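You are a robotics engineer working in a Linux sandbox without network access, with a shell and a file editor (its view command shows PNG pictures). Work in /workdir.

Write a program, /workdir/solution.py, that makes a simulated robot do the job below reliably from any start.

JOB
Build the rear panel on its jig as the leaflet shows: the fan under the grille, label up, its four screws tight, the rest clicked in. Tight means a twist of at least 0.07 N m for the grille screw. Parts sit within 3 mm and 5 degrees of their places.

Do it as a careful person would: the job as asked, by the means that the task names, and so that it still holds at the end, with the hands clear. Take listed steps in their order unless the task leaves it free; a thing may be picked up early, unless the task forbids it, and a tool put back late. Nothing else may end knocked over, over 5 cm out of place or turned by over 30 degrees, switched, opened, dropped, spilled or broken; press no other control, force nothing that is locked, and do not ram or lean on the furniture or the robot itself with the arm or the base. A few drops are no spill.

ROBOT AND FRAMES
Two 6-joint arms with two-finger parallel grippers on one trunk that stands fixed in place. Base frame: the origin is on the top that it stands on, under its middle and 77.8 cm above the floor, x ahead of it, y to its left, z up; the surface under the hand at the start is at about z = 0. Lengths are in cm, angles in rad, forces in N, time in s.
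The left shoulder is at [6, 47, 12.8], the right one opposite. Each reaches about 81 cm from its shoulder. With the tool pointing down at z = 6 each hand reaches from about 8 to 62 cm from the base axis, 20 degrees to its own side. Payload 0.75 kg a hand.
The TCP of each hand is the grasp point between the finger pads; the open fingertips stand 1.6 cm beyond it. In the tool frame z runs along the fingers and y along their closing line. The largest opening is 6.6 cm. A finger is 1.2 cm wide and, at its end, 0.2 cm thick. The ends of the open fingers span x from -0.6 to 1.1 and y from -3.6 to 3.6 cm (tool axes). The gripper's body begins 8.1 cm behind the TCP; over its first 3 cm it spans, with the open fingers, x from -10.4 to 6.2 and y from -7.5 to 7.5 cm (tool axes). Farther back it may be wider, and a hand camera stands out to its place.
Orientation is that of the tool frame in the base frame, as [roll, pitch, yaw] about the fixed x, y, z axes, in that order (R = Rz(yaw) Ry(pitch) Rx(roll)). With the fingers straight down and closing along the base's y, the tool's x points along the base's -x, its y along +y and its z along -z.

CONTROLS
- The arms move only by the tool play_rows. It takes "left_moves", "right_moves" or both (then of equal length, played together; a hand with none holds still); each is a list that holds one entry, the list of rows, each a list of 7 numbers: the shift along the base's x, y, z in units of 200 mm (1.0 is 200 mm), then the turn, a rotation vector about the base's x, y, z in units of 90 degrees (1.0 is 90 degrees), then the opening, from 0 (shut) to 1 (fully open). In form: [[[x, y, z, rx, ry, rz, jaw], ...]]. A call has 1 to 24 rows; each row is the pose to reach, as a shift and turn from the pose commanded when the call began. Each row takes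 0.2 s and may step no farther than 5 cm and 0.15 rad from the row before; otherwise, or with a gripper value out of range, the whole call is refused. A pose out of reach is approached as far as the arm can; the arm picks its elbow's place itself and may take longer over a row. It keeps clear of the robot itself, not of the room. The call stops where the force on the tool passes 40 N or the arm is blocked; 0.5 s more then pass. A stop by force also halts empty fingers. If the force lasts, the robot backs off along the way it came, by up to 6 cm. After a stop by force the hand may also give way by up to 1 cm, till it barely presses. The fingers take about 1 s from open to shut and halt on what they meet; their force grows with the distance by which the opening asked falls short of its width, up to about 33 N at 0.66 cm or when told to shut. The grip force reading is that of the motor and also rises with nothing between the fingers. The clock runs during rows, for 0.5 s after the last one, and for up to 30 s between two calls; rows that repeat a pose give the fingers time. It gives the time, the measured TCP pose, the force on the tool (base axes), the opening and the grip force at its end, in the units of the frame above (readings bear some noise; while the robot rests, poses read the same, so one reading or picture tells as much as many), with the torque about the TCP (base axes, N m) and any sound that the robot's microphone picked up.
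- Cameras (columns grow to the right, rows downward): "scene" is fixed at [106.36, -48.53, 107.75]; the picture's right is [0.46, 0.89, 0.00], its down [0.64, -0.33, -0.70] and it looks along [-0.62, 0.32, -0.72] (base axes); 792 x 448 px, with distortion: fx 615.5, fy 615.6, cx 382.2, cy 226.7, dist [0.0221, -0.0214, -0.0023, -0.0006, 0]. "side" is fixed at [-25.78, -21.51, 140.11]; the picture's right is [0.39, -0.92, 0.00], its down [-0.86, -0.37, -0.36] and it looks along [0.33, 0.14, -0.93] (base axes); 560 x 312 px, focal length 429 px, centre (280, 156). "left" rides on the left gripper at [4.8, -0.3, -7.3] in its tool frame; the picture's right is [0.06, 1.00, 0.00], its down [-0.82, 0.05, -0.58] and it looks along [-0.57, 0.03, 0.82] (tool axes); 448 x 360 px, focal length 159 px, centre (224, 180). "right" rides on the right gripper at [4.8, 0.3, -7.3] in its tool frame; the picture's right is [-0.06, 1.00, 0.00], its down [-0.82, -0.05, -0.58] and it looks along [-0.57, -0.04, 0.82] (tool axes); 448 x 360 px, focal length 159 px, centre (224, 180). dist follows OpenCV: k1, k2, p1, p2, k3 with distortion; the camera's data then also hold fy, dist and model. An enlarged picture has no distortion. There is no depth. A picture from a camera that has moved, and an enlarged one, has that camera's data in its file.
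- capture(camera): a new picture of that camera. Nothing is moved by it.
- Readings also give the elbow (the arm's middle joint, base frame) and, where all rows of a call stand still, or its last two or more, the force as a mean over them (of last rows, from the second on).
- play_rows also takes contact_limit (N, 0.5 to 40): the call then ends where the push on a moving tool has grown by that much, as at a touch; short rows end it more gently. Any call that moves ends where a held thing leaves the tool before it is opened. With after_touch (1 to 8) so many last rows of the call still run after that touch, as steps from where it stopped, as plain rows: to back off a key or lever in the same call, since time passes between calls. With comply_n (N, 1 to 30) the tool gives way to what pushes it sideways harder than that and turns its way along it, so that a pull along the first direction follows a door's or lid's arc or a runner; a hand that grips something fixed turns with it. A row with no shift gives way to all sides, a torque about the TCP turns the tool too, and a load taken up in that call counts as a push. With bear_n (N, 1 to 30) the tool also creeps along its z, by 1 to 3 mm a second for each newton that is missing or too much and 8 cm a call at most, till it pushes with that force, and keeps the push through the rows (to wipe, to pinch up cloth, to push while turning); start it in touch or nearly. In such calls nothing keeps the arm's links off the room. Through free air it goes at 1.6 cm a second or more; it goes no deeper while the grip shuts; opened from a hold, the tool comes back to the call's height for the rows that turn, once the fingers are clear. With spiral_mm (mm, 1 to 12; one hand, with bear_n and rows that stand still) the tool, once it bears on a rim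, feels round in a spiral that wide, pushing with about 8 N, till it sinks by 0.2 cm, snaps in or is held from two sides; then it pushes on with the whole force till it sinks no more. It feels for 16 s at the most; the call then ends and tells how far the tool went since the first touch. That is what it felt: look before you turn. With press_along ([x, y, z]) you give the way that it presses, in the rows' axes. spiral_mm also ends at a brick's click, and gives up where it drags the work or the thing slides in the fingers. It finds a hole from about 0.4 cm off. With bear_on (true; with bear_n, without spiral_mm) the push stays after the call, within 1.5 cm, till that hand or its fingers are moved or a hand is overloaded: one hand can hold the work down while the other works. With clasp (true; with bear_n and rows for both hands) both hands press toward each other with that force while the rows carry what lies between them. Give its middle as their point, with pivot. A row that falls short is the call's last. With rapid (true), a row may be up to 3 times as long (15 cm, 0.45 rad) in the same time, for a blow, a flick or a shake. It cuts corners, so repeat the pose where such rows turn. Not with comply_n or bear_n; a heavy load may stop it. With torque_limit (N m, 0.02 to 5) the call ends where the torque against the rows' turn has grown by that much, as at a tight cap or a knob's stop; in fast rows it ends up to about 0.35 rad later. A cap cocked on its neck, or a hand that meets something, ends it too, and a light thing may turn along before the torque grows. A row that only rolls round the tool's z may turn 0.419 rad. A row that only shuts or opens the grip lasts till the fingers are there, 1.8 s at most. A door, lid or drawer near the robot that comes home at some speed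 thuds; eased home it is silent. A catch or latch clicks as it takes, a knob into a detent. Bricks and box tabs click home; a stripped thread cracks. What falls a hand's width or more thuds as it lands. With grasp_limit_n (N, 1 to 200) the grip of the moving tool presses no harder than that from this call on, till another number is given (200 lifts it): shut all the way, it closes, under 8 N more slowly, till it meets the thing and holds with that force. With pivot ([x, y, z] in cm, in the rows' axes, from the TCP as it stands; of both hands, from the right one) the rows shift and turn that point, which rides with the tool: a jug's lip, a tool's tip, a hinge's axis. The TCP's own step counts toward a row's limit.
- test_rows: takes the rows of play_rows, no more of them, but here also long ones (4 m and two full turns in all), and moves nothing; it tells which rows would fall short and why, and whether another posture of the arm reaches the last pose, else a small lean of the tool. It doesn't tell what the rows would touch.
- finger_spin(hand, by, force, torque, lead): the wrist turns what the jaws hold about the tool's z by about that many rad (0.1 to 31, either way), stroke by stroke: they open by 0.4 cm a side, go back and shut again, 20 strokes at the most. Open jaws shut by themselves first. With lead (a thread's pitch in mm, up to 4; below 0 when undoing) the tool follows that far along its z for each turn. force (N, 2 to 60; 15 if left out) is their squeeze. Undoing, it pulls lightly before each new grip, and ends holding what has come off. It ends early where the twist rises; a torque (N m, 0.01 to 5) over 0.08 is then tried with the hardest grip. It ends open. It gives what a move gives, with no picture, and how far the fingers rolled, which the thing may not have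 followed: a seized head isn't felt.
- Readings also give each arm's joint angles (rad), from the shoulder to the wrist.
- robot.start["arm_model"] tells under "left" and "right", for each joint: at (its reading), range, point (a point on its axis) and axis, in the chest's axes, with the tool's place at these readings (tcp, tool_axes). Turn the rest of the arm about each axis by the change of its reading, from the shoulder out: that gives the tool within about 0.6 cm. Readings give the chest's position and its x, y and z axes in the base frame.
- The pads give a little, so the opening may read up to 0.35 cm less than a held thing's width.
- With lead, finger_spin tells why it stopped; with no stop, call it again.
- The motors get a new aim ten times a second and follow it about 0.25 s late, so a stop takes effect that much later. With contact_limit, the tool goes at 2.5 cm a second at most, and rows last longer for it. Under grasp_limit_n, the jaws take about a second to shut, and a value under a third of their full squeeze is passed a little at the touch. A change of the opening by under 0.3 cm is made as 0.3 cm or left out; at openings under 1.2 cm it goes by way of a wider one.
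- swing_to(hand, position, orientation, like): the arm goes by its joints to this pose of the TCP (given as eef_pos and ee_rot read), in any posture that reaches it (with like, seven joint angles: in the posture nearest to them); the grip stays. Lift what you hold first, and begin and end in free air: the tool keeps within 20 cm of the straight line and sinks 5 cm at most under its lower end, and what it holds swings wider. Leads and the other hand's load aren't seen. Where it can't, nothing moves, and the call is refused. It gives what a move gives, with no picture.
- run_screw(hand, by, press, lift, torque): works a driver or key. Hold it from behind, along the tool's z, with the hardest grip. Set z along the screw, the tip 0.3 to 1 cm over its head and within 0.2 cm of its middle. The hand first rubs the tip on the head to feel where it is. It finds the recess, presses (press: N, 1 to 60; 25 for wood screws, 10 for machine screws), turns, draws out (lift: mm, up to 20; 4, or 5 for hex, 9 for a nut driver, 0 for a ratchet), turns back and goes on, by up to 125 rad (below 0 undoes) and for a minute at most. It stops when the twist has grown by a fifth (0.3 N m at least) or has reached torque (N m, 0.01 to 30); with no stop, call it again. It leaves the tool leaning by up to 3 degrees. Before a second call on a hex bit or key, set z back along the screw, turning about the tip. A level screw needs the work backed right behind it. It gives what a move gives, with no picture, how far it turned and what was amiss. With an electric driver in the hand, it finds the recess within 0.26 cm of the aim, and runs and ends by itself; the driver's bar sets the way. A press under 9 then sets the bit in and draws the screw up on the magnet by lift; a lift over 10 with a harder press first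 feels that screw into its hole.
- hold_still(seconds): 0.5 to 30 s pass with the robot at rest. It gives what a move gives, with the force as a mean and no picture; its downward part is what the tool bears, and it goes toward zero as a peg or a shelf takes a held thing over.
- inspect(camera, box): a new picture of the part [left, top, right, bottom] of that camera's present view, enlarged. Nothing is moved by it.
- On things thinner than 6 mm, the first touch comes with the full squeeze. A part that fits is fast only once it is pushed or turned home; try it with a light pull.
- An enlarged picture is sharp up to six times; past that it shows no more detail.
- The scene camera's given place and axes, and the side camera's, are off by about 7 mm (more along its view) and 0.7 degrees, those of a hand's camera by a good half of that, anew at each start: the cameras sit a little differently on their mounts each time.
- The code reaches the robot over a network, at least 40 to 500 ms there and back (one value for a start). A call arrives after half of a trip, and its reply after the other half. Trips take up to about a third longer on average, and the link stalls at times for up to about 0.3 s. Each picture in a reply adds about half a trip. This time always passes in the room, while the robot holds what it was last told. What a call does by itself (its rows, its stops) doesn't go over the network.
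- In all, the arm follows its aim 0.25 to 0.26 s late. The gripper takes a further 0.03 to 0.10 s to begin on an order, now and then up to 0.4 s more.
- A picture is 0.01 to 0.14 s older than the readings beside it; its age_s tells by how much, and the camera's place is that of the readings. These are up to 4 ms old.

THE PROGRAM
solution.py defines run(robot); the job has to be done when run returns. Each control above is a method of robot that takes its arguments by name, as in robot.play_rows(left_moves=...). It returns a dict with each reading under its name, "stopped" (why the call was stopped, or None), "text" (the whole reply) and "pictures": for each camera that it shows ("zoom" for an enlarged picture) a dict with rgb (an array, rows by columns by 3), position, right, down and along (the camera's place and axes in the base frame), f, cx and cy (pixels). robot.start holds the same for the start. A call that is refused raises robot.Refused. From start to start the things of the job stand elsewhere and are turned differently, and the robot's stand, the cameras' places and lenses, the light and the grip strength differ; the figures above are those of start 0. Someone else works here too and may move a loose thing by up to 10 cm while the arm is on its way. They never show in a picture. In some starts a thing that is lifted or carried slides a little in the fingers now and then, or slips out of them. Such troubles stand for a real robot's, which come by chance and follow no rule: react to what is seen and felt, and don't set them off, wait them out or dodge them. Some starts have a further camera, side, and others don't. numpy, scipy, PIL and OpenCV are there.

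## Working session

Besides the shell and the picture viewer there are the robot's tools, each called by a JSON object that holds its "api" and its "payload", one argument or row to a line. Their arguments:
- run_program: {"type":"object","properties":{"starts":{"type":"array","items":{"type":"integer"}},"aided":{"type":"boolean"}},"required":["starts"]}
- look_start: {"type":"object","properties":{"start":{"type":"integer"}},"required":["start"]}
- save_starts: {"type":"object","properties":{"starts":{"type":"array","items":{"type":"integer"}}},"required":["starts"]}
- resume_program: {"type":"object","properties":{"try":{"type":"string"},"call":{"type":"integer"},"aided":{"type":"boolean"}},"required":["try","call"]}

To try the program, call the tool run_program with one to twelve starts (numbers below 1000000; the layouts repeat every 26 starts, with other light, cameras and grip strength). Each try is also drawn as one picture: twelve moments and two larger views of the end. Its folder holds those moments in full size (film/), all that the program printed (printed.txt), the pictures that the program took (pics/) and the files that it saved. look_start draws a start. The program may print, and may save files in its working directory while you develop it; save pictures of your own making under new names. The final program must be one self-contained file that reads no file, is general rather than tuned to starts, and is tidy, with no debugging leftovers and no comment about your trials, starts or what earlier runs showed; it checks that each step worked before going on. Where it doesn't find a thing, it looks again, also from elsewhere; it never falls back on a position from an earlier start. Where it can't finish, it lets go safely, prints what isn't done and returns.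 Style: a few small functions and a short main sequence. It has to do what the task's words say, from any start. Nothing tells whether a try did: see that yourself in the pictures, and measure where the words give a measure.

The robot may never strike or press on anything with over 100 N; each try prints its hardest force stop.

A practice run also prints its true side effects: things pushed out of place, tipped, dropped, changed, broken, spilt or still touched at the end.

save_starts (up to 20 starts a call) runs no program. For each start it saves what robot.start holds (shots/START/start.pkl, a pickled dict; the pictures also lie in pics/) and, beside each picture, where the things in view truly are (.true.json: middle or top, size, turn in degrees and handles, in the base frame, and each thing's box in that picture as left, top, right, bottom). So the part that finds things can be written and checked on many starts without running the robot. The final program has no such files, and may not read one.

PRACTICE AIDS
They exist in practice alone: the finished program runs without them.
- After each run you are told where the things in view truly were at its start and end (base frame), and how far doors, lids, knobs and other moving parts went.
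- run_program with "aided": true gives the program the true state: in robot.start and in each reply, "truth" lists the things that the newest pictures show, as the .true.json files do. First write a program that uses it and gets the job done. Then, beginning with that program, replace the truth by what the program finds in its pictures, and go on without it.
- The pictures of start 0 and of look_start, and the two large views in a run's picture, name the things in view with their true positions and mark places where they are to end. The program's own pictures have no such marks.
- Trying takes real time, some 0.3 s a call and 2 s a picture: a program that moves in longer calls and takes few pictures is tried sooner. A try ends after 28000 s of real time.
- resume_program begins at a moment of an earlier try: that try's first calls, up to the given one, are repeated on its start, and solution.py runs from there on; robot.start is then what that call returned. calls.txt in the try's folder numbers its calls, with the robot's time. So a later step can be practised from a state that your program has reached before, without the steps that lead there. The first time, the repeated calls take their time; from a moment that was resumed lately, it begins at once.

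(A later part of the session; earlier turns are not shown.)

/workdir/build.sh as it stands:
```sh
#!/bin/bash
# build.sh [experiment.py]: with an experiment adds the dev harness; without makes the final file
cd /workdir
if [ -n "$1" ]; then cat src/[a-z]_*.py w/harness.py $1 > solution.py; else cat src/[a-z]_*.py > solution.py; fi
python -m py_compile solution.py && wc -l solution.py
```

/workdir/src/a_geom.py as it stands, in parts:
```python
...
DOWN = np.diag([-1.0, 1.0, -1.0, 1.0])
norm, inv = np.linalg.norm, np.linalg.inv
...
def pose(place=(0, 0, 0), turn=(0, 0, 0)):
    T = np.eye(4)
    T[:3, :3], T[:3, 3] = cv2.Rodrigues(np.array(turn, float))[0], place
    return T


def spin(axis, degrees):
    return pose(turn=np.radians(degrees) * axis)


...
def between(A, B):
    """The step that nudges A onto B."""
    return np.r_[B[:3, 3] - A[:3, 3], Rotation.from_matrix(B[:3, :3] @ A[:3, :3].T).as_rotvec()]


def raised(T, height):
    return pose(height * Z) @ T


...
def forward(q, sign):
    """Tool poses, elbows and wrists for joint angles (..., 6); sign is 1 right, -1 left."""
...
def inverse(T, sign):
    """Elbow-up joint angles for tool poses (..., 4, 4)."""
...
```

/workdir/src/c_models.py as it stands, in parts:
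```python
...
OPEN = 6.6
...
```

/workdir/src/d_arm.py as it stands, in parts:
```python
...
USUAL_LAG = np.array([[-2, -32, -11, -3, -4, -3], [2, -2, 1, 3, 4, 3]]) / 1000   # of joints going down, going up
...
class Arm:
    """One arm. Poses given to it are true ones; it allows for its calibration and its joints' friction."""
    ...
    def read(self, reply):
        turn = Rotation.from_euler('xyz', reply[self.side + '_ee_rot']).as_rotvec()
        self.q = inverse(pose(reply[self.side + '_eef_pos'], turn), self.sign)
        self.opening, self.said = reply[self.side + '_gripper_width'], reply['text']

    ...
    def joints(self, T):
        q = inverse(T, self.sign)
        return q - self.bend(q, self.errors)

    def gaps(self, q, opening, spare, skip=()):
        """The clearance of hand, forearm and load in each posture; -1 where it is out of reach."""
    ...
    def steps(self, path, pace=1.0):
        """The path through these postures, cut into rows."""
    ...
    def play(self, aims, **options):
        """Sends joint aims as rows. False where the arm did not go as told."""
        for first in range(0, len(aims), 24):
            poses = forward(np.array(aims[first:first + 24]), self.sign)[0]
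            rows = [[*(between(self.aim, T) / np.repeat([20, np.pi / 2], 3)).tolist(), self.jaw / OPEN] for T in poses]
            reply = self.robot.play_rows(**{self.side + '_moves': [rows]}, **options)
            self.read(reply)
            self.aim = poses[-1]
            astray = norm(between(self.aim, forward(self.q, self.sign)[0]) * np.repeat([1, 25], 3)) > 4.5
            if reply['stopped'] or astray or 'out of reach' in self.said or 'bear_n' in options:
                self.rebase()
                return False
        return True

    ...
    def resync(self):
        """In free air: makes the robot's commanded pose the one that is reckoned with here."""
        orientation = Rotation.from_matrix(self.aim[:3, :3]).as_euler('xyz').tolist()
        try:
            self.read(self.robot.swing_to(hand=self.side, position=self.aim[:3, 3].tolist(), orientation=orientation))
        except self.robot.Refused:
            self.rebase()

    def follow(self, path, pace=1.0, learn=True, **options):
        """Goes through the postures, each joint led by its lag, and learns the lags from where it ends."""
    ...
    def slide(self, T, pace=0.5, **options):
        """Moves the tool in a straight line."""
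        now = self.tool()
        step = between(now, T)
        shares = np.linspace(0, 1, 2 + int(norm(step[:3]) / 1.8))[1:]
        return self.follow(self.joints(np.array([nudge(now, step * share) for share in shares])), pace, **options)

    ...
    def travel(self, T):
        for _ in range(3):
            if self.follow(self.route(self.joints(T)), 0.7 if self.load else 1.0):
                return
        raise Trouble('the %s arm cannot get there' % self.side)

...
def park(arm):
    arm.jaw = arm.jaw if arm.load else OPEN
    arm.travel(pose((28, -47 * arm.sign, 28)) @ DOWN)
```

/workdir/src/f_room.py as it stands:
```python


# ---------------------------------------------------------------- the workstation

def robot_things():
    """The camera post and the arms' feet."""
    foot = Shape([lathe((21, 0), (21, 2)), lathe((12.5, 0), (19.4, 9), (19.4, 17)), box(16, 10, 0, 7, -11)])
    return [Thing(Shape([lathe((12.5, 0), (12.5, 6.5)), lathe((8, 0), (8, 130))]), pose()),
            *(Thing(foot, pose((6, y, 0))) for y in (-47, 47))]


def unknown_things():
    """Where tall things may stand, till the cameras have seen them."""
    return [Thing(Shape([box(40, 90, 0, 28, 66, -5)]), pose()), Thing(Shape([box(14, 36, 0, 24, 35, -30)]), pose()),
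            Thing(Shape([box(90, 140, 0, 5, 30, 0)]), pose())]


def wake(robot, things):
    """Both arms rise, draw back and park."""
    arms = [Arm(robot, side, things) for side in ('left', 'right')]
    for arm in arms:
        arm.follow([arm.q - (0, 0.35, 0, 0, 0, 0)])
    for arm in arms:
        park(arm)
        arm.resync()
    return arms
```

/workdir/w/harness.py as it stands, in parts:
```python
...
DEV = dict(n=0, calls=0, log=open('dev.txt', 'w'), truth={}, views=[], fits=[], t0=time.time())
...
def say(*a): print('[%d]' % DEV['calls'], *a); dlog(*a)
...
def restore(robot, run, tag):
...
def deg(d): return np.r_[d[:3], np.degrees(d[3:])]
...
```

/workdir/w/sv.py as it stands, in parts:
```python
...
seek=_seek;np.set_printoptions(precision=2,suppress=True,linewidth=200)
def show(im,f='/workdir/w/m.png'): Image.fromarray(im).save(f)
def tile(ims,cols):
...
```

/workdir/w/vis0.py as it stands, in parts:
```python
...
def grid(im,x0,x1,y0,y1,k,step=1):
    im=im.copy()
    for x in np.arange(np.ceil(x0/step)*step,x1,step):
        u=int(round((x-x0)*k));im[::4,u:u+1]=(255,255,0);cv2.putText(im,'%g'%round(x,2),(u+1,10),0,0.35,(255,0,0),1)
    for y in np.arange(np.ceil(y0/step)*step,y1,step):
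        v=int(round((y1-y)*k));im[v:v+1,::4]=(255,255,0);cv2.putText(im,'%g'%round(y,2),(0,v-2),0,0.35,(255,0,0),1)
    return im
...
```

```bash
cd /workdir; grep -v -E "play_rows|^left_|^right_|^chest|^time" runs/029_start0/dev.txt | cut -c1-250 | head -70
```

```text
[250] inherited [ 0.14  0.23 -0.19 -1.06 -0.33  0.24]
[251] swing_to right {'hand': 'right', 'position': [21.33, -2.34, 12.45], 'orientation': [-3.12, 0.03, -1.57]} t 457.8 [21.18, -2.44, 11.42] F [0.5, 5.4, 0.6] w 0.11 33.2  
[251] time: 457.8
[253] base [ 0.   -0.28 -2.59 -3.12  1.4  -0.1 ]
[254] swing_to right {'hand': 'right', 'position': [21.33, -2.34, 12.45], 'orientation': [-3.12, 0.03, -1.57]} t 461.8 [21.31, -2.62, 9.88] F [2.9, 9.7, -4.0] w 0.11 32.6  
[254] time: 461.8
[256] base [-0.21 -0.17 -2.65 -3.24  1.51  0.3 ]
[257] swing_to right {'hand': 'right', 'position': [21.33, -2.34, 12.45], 'orientation': [-3.12, 0.03, -1.57]} t 465.7 [21.11, -2.53, 9.81] F [2.4, 8.7, -5.3] w 0.11 33.1  
[257] time: 465.7
[271] small [ 0.   -0.23 -2.75 -3.24  1.39  0.25]
[272] swing_to right {'hand': 'right', 'position': [21.33, -2.34, 12.45], 'orientation': [-3.12, 0.03, -1.57]} t 484.8 [21.31, -2.57, 9.72] F [3.9, 12.3, -3.9] w 0.11 32.7  
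[272] time: 484.8
[273] [-0.04 -0.24 -2.71 -3.24  1.39  0.25]
[274] [-0.07 -0.25 -2.52 -3.24  1.28  0.25]
[275] [-0.08 -0.23 -2.49 -3.07  1.28  0.13]
[276] [-0.11 -0.28 -2.43 -3.07  1.28  0.19]
[277] [-0.11 -0.28 -2.27 -2.95  1.28  0.19]
[278] [-0.07 -0.18 -2.12 -2.67  1.1   0.25]
[279] [-0.11 -0.18 -2.08 -2.55  1.1   0.25]
[280] [-0.09 -0.21 -1.98 -2.55  1.1   0.25]
[281] [-0.1  -0.22 -1.94 -2.44  1.1   0.25]
[282] [-0.13 -0.24 -1.89 -2.44  0.99  0.14]
[283] [-0.15 -0.23 -1.82 -2.32  0.99  0.14]
[284] [-0.12 -0.24 -1.77 -2.27  0.99  0.14]
[286] down [ 0.02 -0.2  -2.59 -3.35  1.16 -0.1 ]
[287] swing_to right {'hand': 'right', 'position': [21.33, -2.34, 12.45], 'orientation': [-3.12, 0.03, -1.57]} t 504.1 [21.34, -2.54, 9.86] F [4.8, 12.7, -2.8] w 0.11 34.0  
[287] time: 504.1
[288] [ 0.   -0.21 -2.58 -3.24  1.11 -0.1 ]
[289] [-0.01 -0.22 -2.71 -3.24  1.11 -0.1 ]
[290] [-0.05 -0.23 -2.82 -3.24  1.1   0.02]
[291] [-0.04 -0.33 -2.9  -3.47  1.17  0.01]
[292] [-0.09 -0.39 -2.98 -3.64  1.29  0.01]
[293] [-0.08 -0.39 -3.04 -3.64  1.29  0.01]
[294] [-0.12 -0.41 -2.97 -3.64  1.29  0.01]
[295] [-0.09 -0.39 -3.05 -3.64  1.29  0.01]
[296] [-0.1  -0.35 -3.01 -3.64  1.29  0.01]
[297] [-0.08 -0.31 -2.99 -3.58  1.17  0.01]
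[298] [-0.08 -0.32 -3.02 -3.58  1.29  0.01]
[299] [-0.11 -0.35 -3.08 -3.58  1.29  0.01]
[301] up [-0.08 -0.19 -2.57 -3.07  1.22  0.02]
[302] swing_to right {'hand': 'right', 'position': [21.33, -2.34, 12.45], 'orientation': [-3.12, 0.03, -1.57]} t 522.9 [21.24, -2.54, 9.9] F [3.3, 10.6, -4.1] w 0.11 33.2  
[302] time: 522.9
[316] still [ 0.09 -0.26 -2.7  -3.24  1.29  0.02]
[317] swing_to right {'hand': 'right', 'position': [21.33, -2.34, 12.45], 'orientation': [-3.12, 0.03, -1.57]} t 541.9 [21.29, -2.57, 9.76] F [3.5, 10.6, -3.7] w 0.11 33.1  
[317] time: 541.9
```

```bash
cd /workdir; cat > exp/e11.py <<'EOF'
def experiment(robot):
    arms, things, jig = restore(robot, '022', 'd0'); L, R = arms; arm = R; DEV['calls'] = 240
    arm.read(robot.start); arm.aim = forward(arm.q + np.array([0, -.015, 0, 0, 0, 0]), 1)[0]
    def rep(tag): say(tag, deg(between(A0, forward(arm.q, 1)[0])), [t for t in arm.said.split('\n') if not t.startswith(('left_', 'right_', 'chest', 'time', 'pictures'))])
    def goto(T, pace=1., **k):
        a, b = inverse(arm.aim, 1), inverse(T, 1); arm.play(arm.steps([a, b, b], pace), **k)
    A0 = arm.aim.copy(); rep('start')
    for z in (1, 2, 3, 3, 3, 5, 8, 8): goto(raised(A0, z), .5); rep(z)
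    arm.read(robot.hold_still(seconds=2)); rep('hold')
    for z in (8, 9, 8): goto(raised(A0, z), .5); rep(z)
    arm.resync(); rep('sync')
    for z in (8, 9, 10, 9, 8): goto(raised(A0, z), .5); rep(z)
EOF
./build.sh exp/e11.py
```

```text
1039 solution.py
```

{"api": "resume_program", "payload": {
  "try": "022_start0",
  "call": 240,
  "aided": true
}}

```text
start 0: the program ran to its end; ended at 466 s after 18 calls; force stops 0; side effects: rp panel is still touched; picture: runs/030_start0/film.png
truly, at the start (base frame, cm): exhaust fan middle [15.1, -4.4, 1.3], turned -85.0 degrees; rear panel middle [40.4, 1.8, 0.8], turned -90.0 degrees; grille screw middle [32.8, -8.6, 0.7], turned 41.0 degrees; grille screw middle [26.7, -5.8, 1.4], turned -34.0 degrees; grille screw middle [36.3, -19.0, 0.4], turned 0.0 degrees; power inlet middle [33.5, 45.3, 1.3], turned 176.0 degrees; snap-in rocker middle [25.5, 34.8, 0.8], turned -49.0 degrees; port blank middle [33.0, 25.5, 0.9], turned -155.0 degrees; grommet middle [22.8, -46.9, 0.7], turned 113.0 degrees; grommet middle [14.6, -30.0, 0.7], turned 161.0 degrees; slot blank middle [49.0, 23.5, 0.9], turned -67.0 degrees; slot blank middle [40.6, 37.5, 0.9], turned 177.0 degrees; slot blank middle [21.9, 27.4, 0.9], turned -115.0 degrees; slot blank middle [17.6, 15.4, 0.9], turned -177.0 degrees; cross screwdriver middle [34.5, -28.6, 10.1], turned -90.0 degrees; rear panel leaflet middle [59.3, -2.6, 13.3], turned -89.0 degrees
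truly, at the end (base frame, cm): exhaust fan middle [25.8, 6.0, 2.3], turned -90.0 degrees; rear panel middle [43.4, -1.4, 7.5], turned -89.0 degrees; grille screw middle [32.8, -8.6, 0.7], turned 41.0 degrees; grille screw middle [36.3, -19.0, 0.4], turned -42.0 degrees; power inlet middle [33.5, 45.3, 1.3], turned 176.0 degrees; snap-in rocker middle [25.5, 34.8, 0.8], turned -49.0 degrees; port blank middle [33.0, 25.5, 0.9], turned -155.0 degrees; grommet middle [22.8, -46.9, 0.7], turned 113.0 degrees; grommet middle [14.6, -30.0, 0.7], turned 161.0 degrees; slot blank middle [49.0, 23.5, 0.9], turned -67.0 degrees; slot blank middle [40.6, 37.5, 0.9], turned 177.0 degrees; slot blank middle [21.9, 27.4, 0.9], turned -115.0 degrees; slot blank middle [17.6, 15.4, 0.9], turned -177.0 degrees; exhaust fan rotor middle [25.8, 6.0, 2.2], turned to -0.0 degrees (shut 0.0, open 360.0); rear panel leaflet middle [59.3, -2.6, 13.3], turned -89.0 degrees; cross screwdriver middle [34.5, -28.6, 10.1], turned -90.0 degrees
truly, parts that move: way bar (green end pushed in: it drives in; red: o slides from -5 (shut) to 5 (open) mm: 5 at the start, 5 to 5 on the way, 5 at the end; exhaust fan rotor turns from 0 (shut) to 360 (open) degrees: -0 at the start, -0 to -0 on the way, -0 at the end
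[240] start [-0.09 -0.12 -0.84 -0.69  0.51  0.  ] ["right joints allow a turn about the tool's z of: [3.665, -2.269]"]
[241] 1 [-0.28 -0.35 -0.71 -1.51  1.06 -0.01] ["right joints allow a turn about the tool's z of: [3.665, -2.269]"]
[242] 2 [-0.32 -0.41 -0.19 -1.86  1.34 -0.01] ["right joints allow a turn about the tool's z of: [3.665, -2.269]"]
[243] 3 [-0.26 -0.29  0.84 -1.92  1.34 -0.07] ["right joints allow a turn about the tool's z of: [3.665, -2.269]"]
[244] 3 [-0.23 -0.28  0.88 -1.8   1.34 -0.01] ["right joints allow a turn about the tool's z of: [3.665, -2.269]"]
[245] 3 [-0.22 -0.25  0.93 -1.74  1.23 -0.01] ["right joints allow a turn about the tool's z of: [3.665, -2.269]"]
[246] 5 [-0.21 -0.24  2.5  -2.15  1.56 -0.02] ["right joints allow a turn about the tool's z of: [3.665, -2.269]"]
[247] 8 [-0.12 -0.12  5.54 -2.15  1.56  0.1 ] ["right joints allow a turn about the tool's z of: [3.665, -2.269]"]
[248] 8 [-0.1  -0.11  5.67 -2.03  1.45  0.1 ] ["right joints allow a turn about the tool's z of: [3.665, -2.269]"]
[249] hold [-0.1  -0.07  5.81 -1.8   1.34  0.1 ] []
[250] 8 [-0.09 -0.06  5.86 -1.8   1.34  0.1 ] ["right joints allow a turn about the tool's z of: [3.665, -2.269]"]
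[251] 9 [-0.05 -0.04  7.07 -1.63  1.17 -0.01] ["right joints allow a turn about the tool's z of: [3.665, -2.269]"]
[252] 8 [-0.05 -0.06  6.15 -1.74  1.29 -0.01] ["right joints allow a turn about the tool's z of: [3.665, -2.269]"]
[253] sync [-0.18 -0.19  5.7  -2.15  1.56  0.04] []
[254] 8 [-0.17 -0.19  5.73 -2.15  1.56  0.04] ["right joints allow a turn about the tool's z of: [3.665, -2.269]"]
[255] 9 [-0.18 -0.25  6.66 -2.21  1.56  0.09] ["right joints allow a turn about the tool's z of: [3.665, -2.269]"]
[256] 10 [-0.14 -0.19  8.04 -1.92  1.34  0.04] ["right joints allow a turn about the tool's z of: [3.665, -2.269]"]
[257] 9 [-0.14 -0.13  7.27 -1.86  1.28  0.1 ] ["right joints allow a turn about the tool's z of: [3.665, -2.269]"]
[258] 8 [-0.18 -0.19  5.93 -2.15  1.45  0.1 ] ["right joints allow a turn about the tool's z of: [3.665, -2.269]"]
real 17 s, 258 calls
```

```bash
cd /workdir; python - <<'EOF'
s=open('exp/e7.py').read()
s=s[s.index('def experiment'):]
open('exp/e7.py','w').write(s)
EOF
./build.sh exp/e7.py
```

```text
1042 solution.py
```

{"api": "resume_program", "payload": {
  "try": "019_start0",
  "call": 223,
  "aided": true
}}

```text
start 0: the program ran to its end; ended at 449 s after 22 calls; force stops 0; side effects: rp panel is still touched; picture: runs/031_start0/film.png
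truly, at the start (base frame, cm): exhaust fan middle [15.1, -4.4, 1.3], turned -85.0 degrees; rear panel middle [40.4, 1.8, 0.8], turned -90.0 degrees; grille screw middle [32.8, -8.6, 0.7], turned 41.0 degrees; grille screw middle [26.7, -5.8, 1.4], turned -34.0 degrees; grille screw middle [36.3, -19.0, 0.4], turned 0.0 degrees; power inlet middle [33.5, 45.3, 1.3], turned 176.0 degrees; snap-in rocker middle [25.5, 34.8, 0.8], turned -49.0 degrees; port blank middle [33.0, 25.5, 0.9], turned -155.0 degrees; grommet middle [22.8, -46.9, 0.7], turned 113.0 degrees; grommet middle [14.6, -30.0, 0.7], turned 161.0 degrees; slot blank middle [49.0, 23.5, 0.9], turned -67.0 degrees; slot blank middle [40.6, 37.5, 0.9], turned 177.0 degrees; slot blank middle [21.9, 27.4, 0.9], turned -115.0 degrees; slot blank middle [17.6, 15.4, 0.9], turned -177.0 degrees; cross screwdriver middle [34.5, -28.6, 10.1], turned -90.0 degrees; rear panel leaflet middle [59.3, -2.6, 13.3], turned -89.0 degrees
truly, at the end (base frame, cm): exhaust fan middle [25.8, 6.0, 2.3], turned -90.0 degrees; rear panel middle [26.1, -1.7, 9.1], turned -90.0 degrees; grille screw middle [12.6, -8.2, 0.4], turned -49.0 degrees; grille screw middle [36.3, -19.0, 0.4], turned -42.0 degrees; power inlet middle [33.5, 45.3, 1.3], turned 176.0 degrees; snap-in rocker middle [25.5, 34.8, 0.8], turned -49.0 degrees; port blank middle [33.0, 25.5, 0.9], turned -155.0 degrees; grommet middle [22.8, -46.9, 0.7], turned 113.0 degrees; grommet middle [14.6, -30.0, 0.7], turned 161.0 degrees; slot blank middle [49.0, 23.5, 0.9], turned -67.0 degrees; slot blank middle [40.6, 37.5, 0.9], turned 177.0 degrees; slot blank middle [21.9, 27.4, 0.9], turned -115.0 degrees; slot blank middle [17.6, 15.4, 0.9], turned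 -177.0 degrees; exhaust fan rotor middle [25.8, 6.0, 2.2], turned to -0.0 degrees (shut 0.0, open 360.0); cross screwdriver middle [34.5, -28.6, 10.1], turned -90.0 degrees; rear panel leaflet middle [59.3, -2.6, 13.3], turned -89.0 degrees
truly, parts that move: way bar (green end pushed in: it drives in; red: o slides from -5 (shut) to 5 (open) mm: 5 at the start, 5 to 5 on the way, 5 at the end; exhaust fan rotor turns from 0 (shut) to 360 (open) degrees: -0 at the start, -0 to -0 on the way, -0 at the end
[223] left True 0.0 0.0 [ 0.35 -4.92  1.94]
[227] right True 1.2074182697257333e-06 0.0 [-0.35 -4.92  1.94]
[239] held [-0.04  0.08  0.02 -1.28 -0.09 -0.25] 0.11 [([43.3, -1.5, 2.6], -89.0, 1)]
[241] [3.0, 3.4, -7.3] [0.17, -0.01, -0.03] [-0.05  0.1  -0.01 -1.6  -0.03 -0.24] [([43.4, -1.4, 2.9], -89.0, 1)]
[243] [-0.05  0.09 -0.02 -1.82  0.13 -0.17] [([43.5, -1.2, 8.8], -89.0, 1)]
checkpoint d0 243
[245] held [-0.06  0.11 -0.02 -2.08  0.3  -0.18] [([26.1, -1.7, 9.1], -90.0, 3)]
checkpoint d 245
real 15 s, 245 calls
```

```bash
cd /workdir; cut -c1-200 runs/031_start0/dev.txt | tail -n +8
```

```text
[228] play_rows left {'left_moves': 21} t 420.3 [26.93, 46.68, 28.58] F [4.8, 0.3, 2.9] w 6.57 0.1  
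[228]    follow want [-985, -1208, 817, 5, 393, 592] miss [-1, 21, 0, -3, 2, 0] aim-q [-3, -17, -1, 0, 3, 0] tip miss [ 0.24  0.08 -0.46]
[229] play_rows right {'right_moves': 23} t 425.7 [38.95, -1.34, 4.61] F [-0.6, -1.7, 2.4] w 1.27 0.0  
[229]    follow want [945, 1346, -1061, 1, -265, -635] miss [-1, -28, 33, -2, -16, -4] aim-q [0, -27, 36, 0, -24, -4] tip miss [-0.   -0.22  0.58]
[230] fit panel share 0.86 moved [ 0.01 -0.06 -0.06  0.06 -0.27  0.25] at [44.19 -1.21 -0.06]
[231] play_rows right {'right_moves': 3} t 428.0 [38.84, -1.54, 2.98] F [12.0, 17.2, -0.2] w 1.27 0.0  
[231]    follow want [0, -34, 87, -4, -68, -5] miss [-1, -26, 18, -4, -7, 1] aim-q [1, -64, 28, -4, -22, -2] tip miss [ 0.1  -0.09  0.92]
[232] play_rows right {'right_moves': 3} t 429.5 [38.77, -1.88, 2.95] F [12.0, 16.7, 0.1] w 1.27 0.1  
[232]    follow want [0, -22, 10, -6, 0, 2] miss [0, -8, -17, 1, 11, 1] aim-q [1, -52, -1, -1, 0, 3] tip miss [0.16 0.25 0.95]
[233] play_rows right {'right_moves': 4} t 431.2 [38.95, -1.48, 2.12] F [0.9, 2.5, 3.5] w 1.27 0.1  
[233]    follow want [-1, 3, 23, 3, -44, 0] miss [-2, 1, -1, 1, 8, 1] aim-q [-2, -8, 9, 3, -10, 1] tip miss [-0.02 -0.18 -0.03]
[233] down [ 0.02  0.18  0.03  0.35 -0.29  0.15]
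[234] play_rows right {'right_moves': 3} t 432.6 [38.9, -1.6, 1.94] F [8.4, 11.5, 1.9] w 1.27 0.4  
[234]    follow want [0, 0, 0, -4, 7, 3] miss [1, -2, -3, -4, 6, 4] aim-q [2, -30, -1, -5, 2, 6] tip miss [ 0.03 -0.05  0.18]
[235] play_rows right {'right_moves': 3} t 434.1 [38.91, -1.67, 2.01] F [0.5, 0.9, -1.2] w 1.27 0.1  
[235]    follow want [0, 0, -5, -2, 7, 3] miss [0, -1, -1, 1, 0, -3] aim-q [1, -30, -7, -2, -1, 1] tip miss [0.02 0.03 0.08]
[236] play_rows right {'right_moves': 3} t 435.6 [38.94, -1.67, 2.03] F [-1.0, -0.6, -1.4] w 1.27 0.1  
[236]    follow want [0, 0, -3, 0, 2, -3] miss [0, 1, -3, 2, 3, 0] aim-q [1, -28, -9, 1, 2, -2] tip miss [-0.01  0.03  0.06]
[237] play_rows right {'right_moves': 3} t 437.0 [38.9, -1.65, 2.05] F [3.1, 4.1, 2.6] w 0.11 33.0  
[238] play_rows right {'right_moves': 4} t 438.7 [38.76, -1.85, 3.91] F [-0.5, -0.5, -8.3] w 0.11 32.8  
[238] REBASE [-0.35 -0.61 -4.06 -3.61  2.59 -0.09] ["right joints allow a turn about the tool's z of: [3.665, -2.269]"]
[238]    follow want [0, -22, -59, 0, 81, 0] miss [0, -19, -3, 1, 0, -1] aim-q [1, -29, 1, 0, -8, 0] tip miss [0.15 0.23 1.15]
[239] fit panel share 0.80 moved [-0.11  0.03 -0.06 -0.11  1.21  0.25] at [44.02 -1.39  1.69]
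[239] held [-0.04  0.08  0.02 -1.28 -0.09 -0.25] 0.11 [([43.3, -1.5, 2.6], -89.0, 1)]
[240] hold_still right {'seconds': 2} t 442.3 [38.79, -1.76, 4.13] F [3.0, 3.4, -7.3] w 0.11 33.6  
[241] fit panel share 0.85 moved [-0.02  0.01  0.03 -0.06  0.32 -0.01] at [44.05 -1.31  1.97]
[241] [3.0, 3.4, -7.3] [0.17, -0.01, -0.03] [-0.05  0.1  -0.01 -1.6  -0.03 -0.24] [([43.4, -1.4, 2.9], -89.0, 1)]
[242] play_rows right {'right_moves': 5} t 444.9 [38.94, -1.54, 10.1] F [-7.2, -10.8, -7.7] w 0.11 32.6  
[242]    follow want [0, -7, -154, 0, 161, -1] miss [-1, 2, 28, -3, -14, 0] aim-q [0, -7, 20, -3, -14, -2] tip miss [-0.05 -0.26 -0.94]
[243] fit panel share 0.85 moved [ 0.    0.    0.01 -0.17  0.21 -0.07] at [44.22 -1.03  7.99]
[243] [-0.05  0.09 -0.02 -1.82  0.13 -0.17] [([43.5, -1.2, 8.8], -89.0, 1)]
[244] play_rows right {'right_moves': 10} t 448.5 [21.69, -2.19, 10.2] F [5.3, 12.5, -2.7] w 0.11 33.0  
[244]    follow want [306, -419, 805, -26, -399, 340] miss [0, 29, 12, 11, -11, 1] aim-q [2, -18, 26, 8, -32, 4] tip miss [-0.28 -0.21 -1.77]
[245] fit panel share 0.77 moved [-0.02  0.01  0.   -0.17  0.27  0.01] at [26.87 -1.62  8.36]
[245] held [-0.06  0.11 -0.02 -2.08  0.3  -0.18] [([26.1, -1.7, 9.1], -90.0, 3)]
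```

```bash
cd /workdir; cat > w/t11.py <<'EOF'
exec(open('/workdir/w/sv.py').read())
for s in range(26):
    st=pickle.load(open(f'/workdir/shots/{s}/start.pkl','rb')); out=[]
    for side in ('left','right'):
        a=Arm(type('R',(),{'start':st}),side,robot_things()+unknown_things())
        out+=[side[0],np.array(st[side+'_eef_pos']).round(0),a.q.round(1),'%.1f'%a.gaps(a.q[None],OPEN,.5)[0]]
    print(s,*out)
EOF
python w/t11.py; cat runs/020_start4/dev.txt | cut -c1-250| head; grep -h -i -E "leaflet|screwdriver" w/sum.txt | sort | uniq | awk '{print}' | cut -c1-70 | paste - - - | head -30
```

```text
0 l [36. 21. 23.] [0.7 0.1 1.4 0.  1.6 0.7] 2.7 r [35. -6. 23.] [ 1.   0.6  0.7 -0.   1.8  1. ] 0.5
1 l [28. 39. 28.] [ 0.3 -0.4  1.8  0.   1.7  0.3] 26.1 r [ 40. -47.  20.] [ 0.  -0.1  1.7 -0.   1.5  0. ] -3.6
2 l [32. 15. 23.] [0.9 0.2 1.3 0.  1.6 0.9] 2.7 r [35. -8. 23.] [ 0.9  0.5  0.9 -0.   1.8  0.9] -0.1
3 l [35. 39. 26.] [ 0.3 -0.2  1.7 -0.   1.6  0.3] 23.8 r [ 40. -47.  21.] [ 0.  -0.1  1.7 -0.   1.5  0. ] -3.5
4 l [35. 42. 26.] [ 0.2 -0.2  1.7  0.   1.7  0.2] 24.6 r [29.  0. 22.] [1.1 0.8 0.3 0.  2.1 1.1] -1.0
5 l [27. 23. 34.] [ 0.9 -0.   1.3 -0.   1.9  0.9] 32.0 r [29. -0. 23.] [ 1.1  0.8  0.4 -0.   2.   1.1] -1.0
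6 l [35.  6. 23.] [ 1.   0.6  0.7 -0.   1.9  1. ] 2.5 r [ 29. -20.  31.] [ 0.9  0.   1.3 -0.   1.9  0.9] 29.0
7 l [28. 31. 35.] [ 0.6 -0.2  1.4 -0.   2.   0.6] 33.6 r [ 40. -47.  20.] [ 0.  -0.1  1.7 -0.   1.5 -0. ] -3.6
8 l [34. 33. 29.] [ 0.5 -0.1  1.5 -0.   1.8  0.5] 27.1 r [29. -2. 23.] [1.1 0.6 0.7 0.  1.9 1.1] 20.8
9 l [31. 28. 33.] [ 0.6 -0.1  1.3 -0.   1.9  0.6] 31.0 r [35. -5. 23.] [1.  0.6 0.6 0.  1.9 1. ] 0.4
10 l [33. 14. 23.] [0.9 0.2 1.3 0.  1.7 0.9] 2.7 r [ 33. -12.  25.] [ 0.9  0.3  1.1 -0.   1.8  0.9] -0.3
11 l [36. 36. 30.] [ 0.4 -0.1  1.5 -0.   1.8  0.4] 27.9 r [29. -0. 22.] [ 1.1  0.7  0.4 -0.   2.   1.1] -1.0
12 l [33. 31. 25.] [ 0.5 -0.2  1.7 -0.   1.6  0.5] 23.7 r [29. -1. 23.] [ 1.1  0.7  0.6 -0.   1.9  1.1] 20.9
13 l [30. 19. 26.] [0.9 0.  1.4 0.  1.7 0.9] 24.6 r [34. -8. 23.] [ 0.9  0.5  0.9 -0.   1.8  0.9] -0.8
14 l [39. 44. 27.] [ 0.1 -0.1  1.5 -0.   1.7  0.1] 25.3 r [ 40. -47.  20.] [ 0.  -0.1  1.7 -0.   1.5  0. ] -3.5
15 l [30. 36. 35.] [ 0.4 -0.2  1.4 -0.   2.   0.4] 33.3 r [ 40. -47.  20.] [ 0.  -0.1  1.7  0.   1.5  0. ] -3.5
16 l [29. 20. 29.] [ 0.9  0.   1.3 -0.   1.8  0.9] 27.3 r [34. -8. 23.] [ 0.9  0.5  0.9 -0.   1.8  0.9] -0.6
17 l [35. 32. 30.] [ 0.5 -0.1  1.4 -0.   1.8  0.5] 27.9 r [35. -8. 23.] [0.9 0.5 0.9 0.  1.8 0.9] -0.0
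18 l [32. 15. 23.] [ 0.9  0.2  1.3 -0.   1.6  0.9] 2.7 r [ 33. -13.  27.] [0.9 0.3 1.  0.  1.8 0.9] 1.3
19 l [38. 41. 30.] [ 0.2 -0.1  1.4 -0.   1.8  0.2] 28.6 r [ 40. -47.  20.] [ 0.  -0.1  1.7 -0.   1.5  0. ] -3.5
20 l [31. 18. 27.] [0.9 0.1 1.3 0.  1.7 0.9] 25.0 r [35. -8. 23.] [ 0.9  0.5  0.9 -0.   1.8  0.9] -0.2
21 l [32. 15. 23.] [ 0.9  0.2  1.3 -0.   1.6  0.9] 2.9 r [ 32. -16.  26.] [ 0.9  0.2  1.3 -0.   1.7  0.9] 0.3
22 l [30. 19. 30.] [ 0.9  0.1  1.3 -0.   1.8  0.9] 28.2 r [ 33. -12.  23.] [ 0.9  0.3  1.2 -0.   1.7  0.9] -2.9
23 l [28. 31. 34.] [ 0.6 -0.2  1.4 -0.   1.9  0.6] 32.6 r [ 40. -47.  20.] [ 0.  -0.1  1.7 -0.   1.5  0. ] -3.6
24 l [35.  8. 23.] [ 0.9  0.5  0.9 -0.   1.8  0.9] 2.5 r [ 28. -21.  32.] [ 0.9 -0.   1.3 -0.   1.9  0.9] 29.9
25 l [34. 24. 23.] [ 0.7  0.   1.6 -0.   1.6  0.7] 2.7 r [29. -4. 25.] [1.1 0.5 0.8 0.  1.9 1.1] 2.7
[1] play_rows left {'left_moves': 6} t 1.9 [28.27, 43.23, 36.27] F [4.3, -1.4, 6.3] w 6.6 0.1  
[2] play_rows right {'right_moves': 7} t 3.2 [28.24, -1.25, 29.08] F [2.0, 4.7, -1.2] w 6.6 0.1  right hand out of reach, approached as far as the arm can: row 3 (row 3: the arm is stretched; short by 1.3 cm and 0.017 rad)
[3] play_rows left {'left_moves': 6} t 5.2 [27.91, 47.19, 28.49] F [0.9, -0.6, 2.6] w 6.6 0.2  
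[4] swing_to left {'hand': 'left', 'position': [27.94, 47.1, 27.92], 'orientation': [3.14, -0.01, 3.14]} t 6.2 [27.9, 47.08, 28.08] F [0.2, 0.0, 4.6] w 6.6 0.1  
   cross screwdriver [29.5, -23.6, 10.1] -90.0 1 	   cross screwdriver [29.5, -33.6, 10.1] -90.0 1 	   cross screwdriver [34.5, -23.6, 10.1] -90.0 1 
   cross screwdriver [34.5, -28.6, 10.1] -90.0 1 	   electric cross screwdriver [34.4, -27.3, 15.9] -90.0 0 	   electric cross screwdriver [34.4, -32.3, 15.9] -90.0 0 
   electric cross screwdriver [34.4, -37.3, 15.9] -90.0 0 	   rear panel leaflet [53.6, -8.5, 13.3] -89.0 0 	   rear panel leaflet [55.2, -12.2, 13.3] -82.0 0 
   rear panel leaflet [55.4, -8.1, 13.3] -95.0 0 	   rear panel leaflet [59.3, -2.6, 13.3] -89.0 0 	   rear panel leaflet [61.0, 0.4, 13.3] -88.0 0 
   rear panel leaflet [61.4, -9.9, 13.3] -84.0 0 	   rear panel leaflet [61.9, -1.5, 13.3] -95.0 0 	   rear panel leaflet [62.9, -4.5, 13.3] -91.0 0 
   {'name': 'electric cross screwdriver shaft', 'centre': [34.5, -27.3		
```

```bash
cd /workdir; python - <<'EOF'
s=open('src/f_room.py').read()
s=s.replace("""        arm.follow([arm.q - (0, 0.35, 0, 0, 0, 0)])""","""        fold = max(0.9 - arm.q[2], 0)
        arm.follow([arm.q + (0, -0.35 - 0.6 * fold, fold, 0, 0, 0)], learn=False)""")
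open('src/f_room.py','w').write(s)
s=open('src/d_arm.py').read()
s=s.replace("* np.repeat([1, 25], 3)) > 4.5","* np.repeat([1, 25], 3)) > 9")
open('src/d_arm.py','w').write(s)
EOF
cat > exp/e12.py <<'EOF'
def experiment(robot):
    things = robot_things() + unknown_things(); arms = wake(robot, things); rng = np.random.default_rng(int(robot.start['left_eef_pos'][0] * 100)); LOG = []
    play = Arm.play
    def logged(s, aims, **k):
        q0, a0 = s.q, inverse(s.aim, s.sign); r = play(s, aims, **k); d = DEV['last']
        LOG.append(dict(side=s.side, q0=q0, a0=a0, aims=np.array(aims), q=s.q, ok=r, F=d[s.side + '_ft_force'], M=d[s.side + '_moment'], j=d[s.side + '_joint angles'], tag=DEV['tag'])); return r
    Arm.play = logged
    for arm in arms:
        k = 0
        while k < 9:
            T = pose((rng.uniform(10, 40), -arm.sign * rng.uniform(-8, 25), 9)) @ spin(Z, rng.uniform(0, 360)) @ spin(Y, rng.choice([0, 0, 35, -35])) @ DOWN
            q = arm.joints(np.array([T, raised(T, 3)]))
            if arm.gaps(q, OPEN, .5).min() < 1 or q[:, 4].min() < .55 or q[:, 2].min() < .7 or norm(T[:2, 3]) < 20: continue
            k += 1; arm.resync(); arm.lag = USUAL_LAG
            DEV['tag'] = 'travel'; arm.travel(raised(T, 3))
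            for z, pace in ((1.5, .5), (.7, .2), (.3, .1), (0, .1), (2, .5), (.5, .2)): DEV['tag'] = 'slide'; arm.slide(raised(T, z), pace, learn=False)
            DEV['tag'] = 'small'
            for _ in range(6): arm.follow([arm.q + rng.normal(size=6) * .005 * (rng.random(6) < .6)], learn=False)
            DEV['tag'] = 'raw'
            for _ in range(3): arm.play([inverse(arm.aim, arm.sign) + rng.normal(size=6) * .015] * 2)
        park(arm)
    pickle.dump(LOG, open('log.pkl', 'wb'))
EOF
./build.sh exp/e12.py
```

```text
1050 solution.py
```

{"api": "run_program", "payload": {
  "starts": [4,5,14],
  "aided": true
}}

```text
start 4: the program ran to its end; ended at 533 s after 326 calls; force stops 0; side effects: none; picture: runs/032_start4/film.png
truly, at the start (base frame, cm): exhaust fan middle [5.7, 30.4, 1.3], turned 145.0 degrees; rear panel middle [41.2, 3.8, 0.8], turned -86.0 degrees; grille screw middle [27.6, 5.2, 1.4], turned -136.0 degrees; grille screw middle [23.3, -2.0, 1.4], turned -174.0 degrees; grille screw middle [25.8, 1.2, 1.4], turned -179.0 degrees; power inlet middle [13.7, 19.8, 1.3], turned 90.0 degrees; snap-in rocker middle [39.5, 28.3, 0.8], turned 61.0 degrees; port blank middle [21.9, 33.5, 0.9], turned 6.0 degrees; grommet middle [14.2, -18.1, 0.7], turned -18.0 degrees; grommet middle [12.8, -28.6, 0.7], turned 8.0 degrees; slot blank middle [38.3, 43.0, 0.9], turned -77.0 degrees; slot blank middle [50.4, 27.8, 0.9], turned 177.0 degrees; slot blank middle [6.5, 10.7, 0.9], turned 15.0 degrees; slot blank middle [33.5, 26.1, 0.9], turned 151.0 degrees; cross screwdriver middle [34.5, -28.6, 10.1], turned -90.0 degrees; rear panel leaflet middle [61.9, -1.5, 13.3], turned -95.0 degrees
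truly, at the end (base frame, cm): exhaust fan middle [5.7, 30.4, 1.3], turned 145.0 degrees; rear panel middle [41.2, 3.8, 0.8], turned -86.0 degrees; grille screw middle [16.6, -37.9, 0.4], turned -152.0 degrees; power inlet middle [13.7, 19.8, 1.3], turned 90.0 degrees; snap-in rocker middle [39.5, 28.3, 0.8], turned 61.0 degrees; port blank middle [21.9, 33.5, 0.9], turned 6.0 degrees; grommet middle [14.2, -18.1, 0.7], turned -18.0 degrees; grommet middle [12.8, -28.6, 0.7], turned 8.0 degrees; slot blank middle [38.3, 43.0, 0.9], turned -77.0 degrees; slot blank middle [50.4, 27.8, 0.9], turned 177.0 degrees; slot blank middle [6.5, 10.7, 0.9], turned 15.0 degrees; slot blank middle [33.5, 26.1, 0.9], turned 151.0 degrees; electric cross screwdriver middle [34.4, -37.3, 15.9], turned -90.0 degrees; way bar (green end pushed in: it drives in; red: o middle [33.9, -37.3, 10.8], slid to 0.5 (shut -0.5, open 0.5); cross screwdriver middle [34.5, -28.6, 10.1], turned -90.0 degrees; exhaust fan rotor middle [5.7, 30.4, 1.2], turned to 0.0 degrees (shut 0.0, open 360.0)
truly, parts that move: way bar (green end pushed in: it drives in; red: o slides from -5 (shut) to 5 (open) mm: 5 at the start, 5 to 5 on the way, 5 at the end; exhaust fan rotor turns from 0 (shut) to 360 (open) degrees: 0 at the start, 0 to 0 on the way, 0 at the end
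real 114 s, 326 calls

start 5: the program ran to its end; ended at 234 s after 164 calls; force stops 0; side effects: none; picture: runs/032_start5/film.png
truly, at the start (base frame, cm): exhaust fan middle [29.9, 38.7, 1.3], turned -150.0 degrees; rear panel middle [39.8, 2.8, 0.8], turned -93.0 degrees; grille screw middle [14.8, -22.4, 0.4], turned 128.0 degrees; grille screw middle [12.2, -4.1, 0.4], turned 27.0 degrees; grille screw middle [2.3, -18.2, 0.4], turned 84.0 degrees; grille screw middle [25.7, -18.8, 0.4], turned -121.0 degrees; power inlet middle [11.5, 19.2, 1.3], turned -43.0 degrees; snap-in rocker middle [37.5, 40.1, 0.8], turned 69.0 degrees; port blank middle [40.1, 27.3, 0.9], turned -101.0 degrees; grommet middle [26.9, -34.0, 0.7], turned -10.0 degrees; grommet middle [4.3, -13.1, 0.7], turned -69.0 degrees; slot blank middle [22.2, 29.3, 0.9], turned -39.0 degrees; slot blank middle [32.6, 26.0, 0.9], turned -10.0 degrees; slot blank middle [10.1, 4.2, 0.9], turned 99.0 degrees; slot blank middle [47.1, 35.9, 0.9], turned -14.0 degrees; cross screwdriver middle [34.5, -23.6, 10.1], turned -90.0 degrees
truly, at the end (base frame, cm): exhaust fan middle [29.9, 38.7, 1.3], turned -150.0 degrees; rear panel middle [39.8, 2.8, 0.8], turned -93.0 degrees; grille screw middle [14.8, -22.4, 0.4], turned 128.0 degrees; grille screw middle [25.7, -18.8, 0.4], turned -121.0 degrees; power inlet middle [11.5, 19.2, 1.3], turned -43.0 degrees; snap-in rocker middle [37.5, 40.1, 0.8], turned 69.0 degrees; port blank middle [40.1, 27.3, 0.9], turned -101.0 degrees; grommet middle [26.9, -34.0, 0.7], turned -10.0 degrees; grommet middle [4.3, -13.1, 0.7], turned -69.0 degrees; slot blank middle [22.2, 29.3, 0.9], turned -39.0 degrees; slot blank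 middle [32.6, 26.0, 0.9], turned -10.0 degrees; slot blank middle [10.1, 4.2, 0.9], turned 99.0 degrees; slot blank middle [47.1, 35.9, 0.9], turned -14.0 degrees; exhaust fan rotor middle [29.9, 38.7, 1.2], turned to 0.0 degrees (shut 0.0, open 360.0); electric cross screwdriver middle [34.4, -32.3, 15.9], turned -90.0 degrees
truly, parts that move: exhaust fan rotor turns from 0 (shut) to 360 (open) degrees: 0 at the start, 0 to 0 on the way, 0 at the end
Traceback (most recent call last):
  File "solution.py", line 1006, in run
    try: experiment(Spy(robot))
         ~~~~~~~~~~^^^^^^^^^^^^
  File "solution.py", line 1043, in experiment
    DEV['tag'] = 'travel'; arm.travel(raised(T, 3))
                           ~~~~~~~~~~^^^^^^^^^^^^^^
  File "solution.py", line 535, in travel
    if self.follow(self.route(self.joints(T)), 0.7 if self.load else 1.0):
                   ~~~~~~~~~~^^^^^^^^^^^^^^^^
  File "solution.py", line 531, in route
    raise Trouble('no clear way for the %s arm' % self.side)
<run_path>.Trouble: no clear way for the right arm

real 55 s, 164 calls

start 14: the program ran to its end; ended at 458 s after 321 calls; force stops 0; side effects: none; picture: runs/032_start14/film.png
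truly, at the start (base frame, cm): exhaust fan middle [33.5, 34.3, 1.3], turned -77.0 degrees; rear panel middle [42.0, 8.3, 0.8], turned -87.0 degrees; grille screw middle [41.3, -11.8, 0.4], turned -118.0 degrees; grille screw middle [27.4, -19.7, 0.4], turned 126.0 degrees; power inlet middle [11.5, 24.3, 1.3], turned 49.0 degrees; snap-in rocker middle [47.4, 35.4, 0.8], turned -162.0 degrees; port blank middle [41.1, 33.1, 0.9], turned -89.0 degrees; grommet middle [25.4, -13.0, 0.7], turned 103.0 degrees; grommet middle [15.5, -6.0, 0.7], turned 144.0 degrees; slot blank middle [43.0, 50.1, 0.9], turned -35.0 degrees; slot blank middle [20.5, 42.5, 0.9], turned 112.0 degrees; slot blank middle [16.1, 31.4, 0.9], turned -43.0 degrees; slot blank middle [17.7, 55.5, 0.9], turned 168.0 degrees; electric cross screwdriver middle [34.4, -27.3, 15.9], turned -90.0 degrees; way bar (green end pushed in: it drives in; red: o middle [33.9, -27.3, 10.8], slid to 0.5 (shut -0.5, open 0.5); electric cross screwdriver shaft middle [34.5, -27.3, 5.5], turned to 0.0 degrees (shut 0.0, open 360.0)
truly, at the end (base frame, cm): exhaust fan middle [33.5, 34.3, 1.3], turned -77.0 degrees; rear panel middle [46.3, 9.4, 0.8], turned -88.0 degrees; grille screw middle [27.4, -19.7, 0.4], turned 126.0 degrees; power inlet middle [11.5, 24.3, 1.3], turned 49.0 degrees; snap-in rocker middle [47.4, 35.4, 0.8], turned -162.0 degrees; port blank middle [41.1, 33.1, 0.9], turned -89.0 degrees; grommet middle [25.4, -13.0, 0.7], turned 103.0 degrees; grommet middle [15.5, -6.0, 0.7], turned 144.0 degrees; slot blank middle [43.0, 50.1, 0.9], turned -35.0 degrees; slot blank middle [20.5, 42.5, 0.9], turned 112.0 degrees; slot blank middle [16.1, 31.4, 0.9], turned -43.0 degrees; slot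 blank middle [17.7, 55.5, 0.9], turned 168.0 degrees; electric cross screwdriver middle [34.4, -27.3, 15.9], turned -90.0 degrees; way bar (green end pushed in: it drives in; red: o middle [33.9, -27.3, 10.8], slid to 0.5 (shut -0.5, open 0.5); exhaust fan rotor middle [33.5, 34.3, 1.2], turned to 0.0 degrees (shut 0.0, open 360.0); cross screwdriver middle [34.5, -18.6, 10.1], turned -90.0 degrees
truly, parts that move: way bar (green end pushed in: it drives in; red: o slides from -5 (shut) to 5 (open) mm: 5 at the start, 5 to 5 on the way, 5 at the end; electric cross screwdriver shaft turns from 0 (shut) to 360 (open) degrees: 0 at the start, 0 to 0 on the way, 0 at the end; exhaust fan rotor turns from 0 (shut) to 360 (open) degrees: 0 at the start, 0 to 0 on the way, 0 at the end
real 103 s, 321 calls
```

```bash
cd /workdir; cat > w/t12.py <<'EOF'
exec(open('/workdir/w/sv.py').read())
import matplotlib; matplotlib.use('Agg'); import matplotlib.pyplot as plt
fig,ax=plt.subplots(4,6,figsize=(22,12)); row=0
for s in (4,14):
  L=pickle.load(open(f'/workdir/runs/032_start{s}/log.pkl','rb'))
  for side in ('left','right'):
    D=[d for d in L if d['side']==side]; print(s,side,len(D),sum(not d['ok'] for d in D))
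    for j in range(6):
        for tag,c in (('travel','k'),('slide','b'),('small','r'),('raw','g')):
            E=[d for d in D if d['tag']==tag]
            mv=np.array([d['q'][j]-d['q0'][j] for d in E])*1e3; sl=np.array([d['aims'][-1][j]-d['q'][j] for d in E])*1e3
            ax[row,j].plot(np.arcsinh(mv/2),sl,c+'.',ms=4)
        ax[row,j].grid(); ax[row,j].set_title(f'{s} {side} J{j+1}')
    row+=1
plt.tight_layout(); plt.savefig('/workdir/w/m.png',dpi=70)
EOF
python w/t12.py
```

```text
Traceback (most recent call last):
  File "/workdir/w/t12.py", line 2, in <module>
    import matplotlib; matplotlib.use('Agg'); import matplotlib.pyplot as plt
    ^^^^^^^^^^^^^^^^^
ModuleNotFoundError: No module named 'matplotlib'
```

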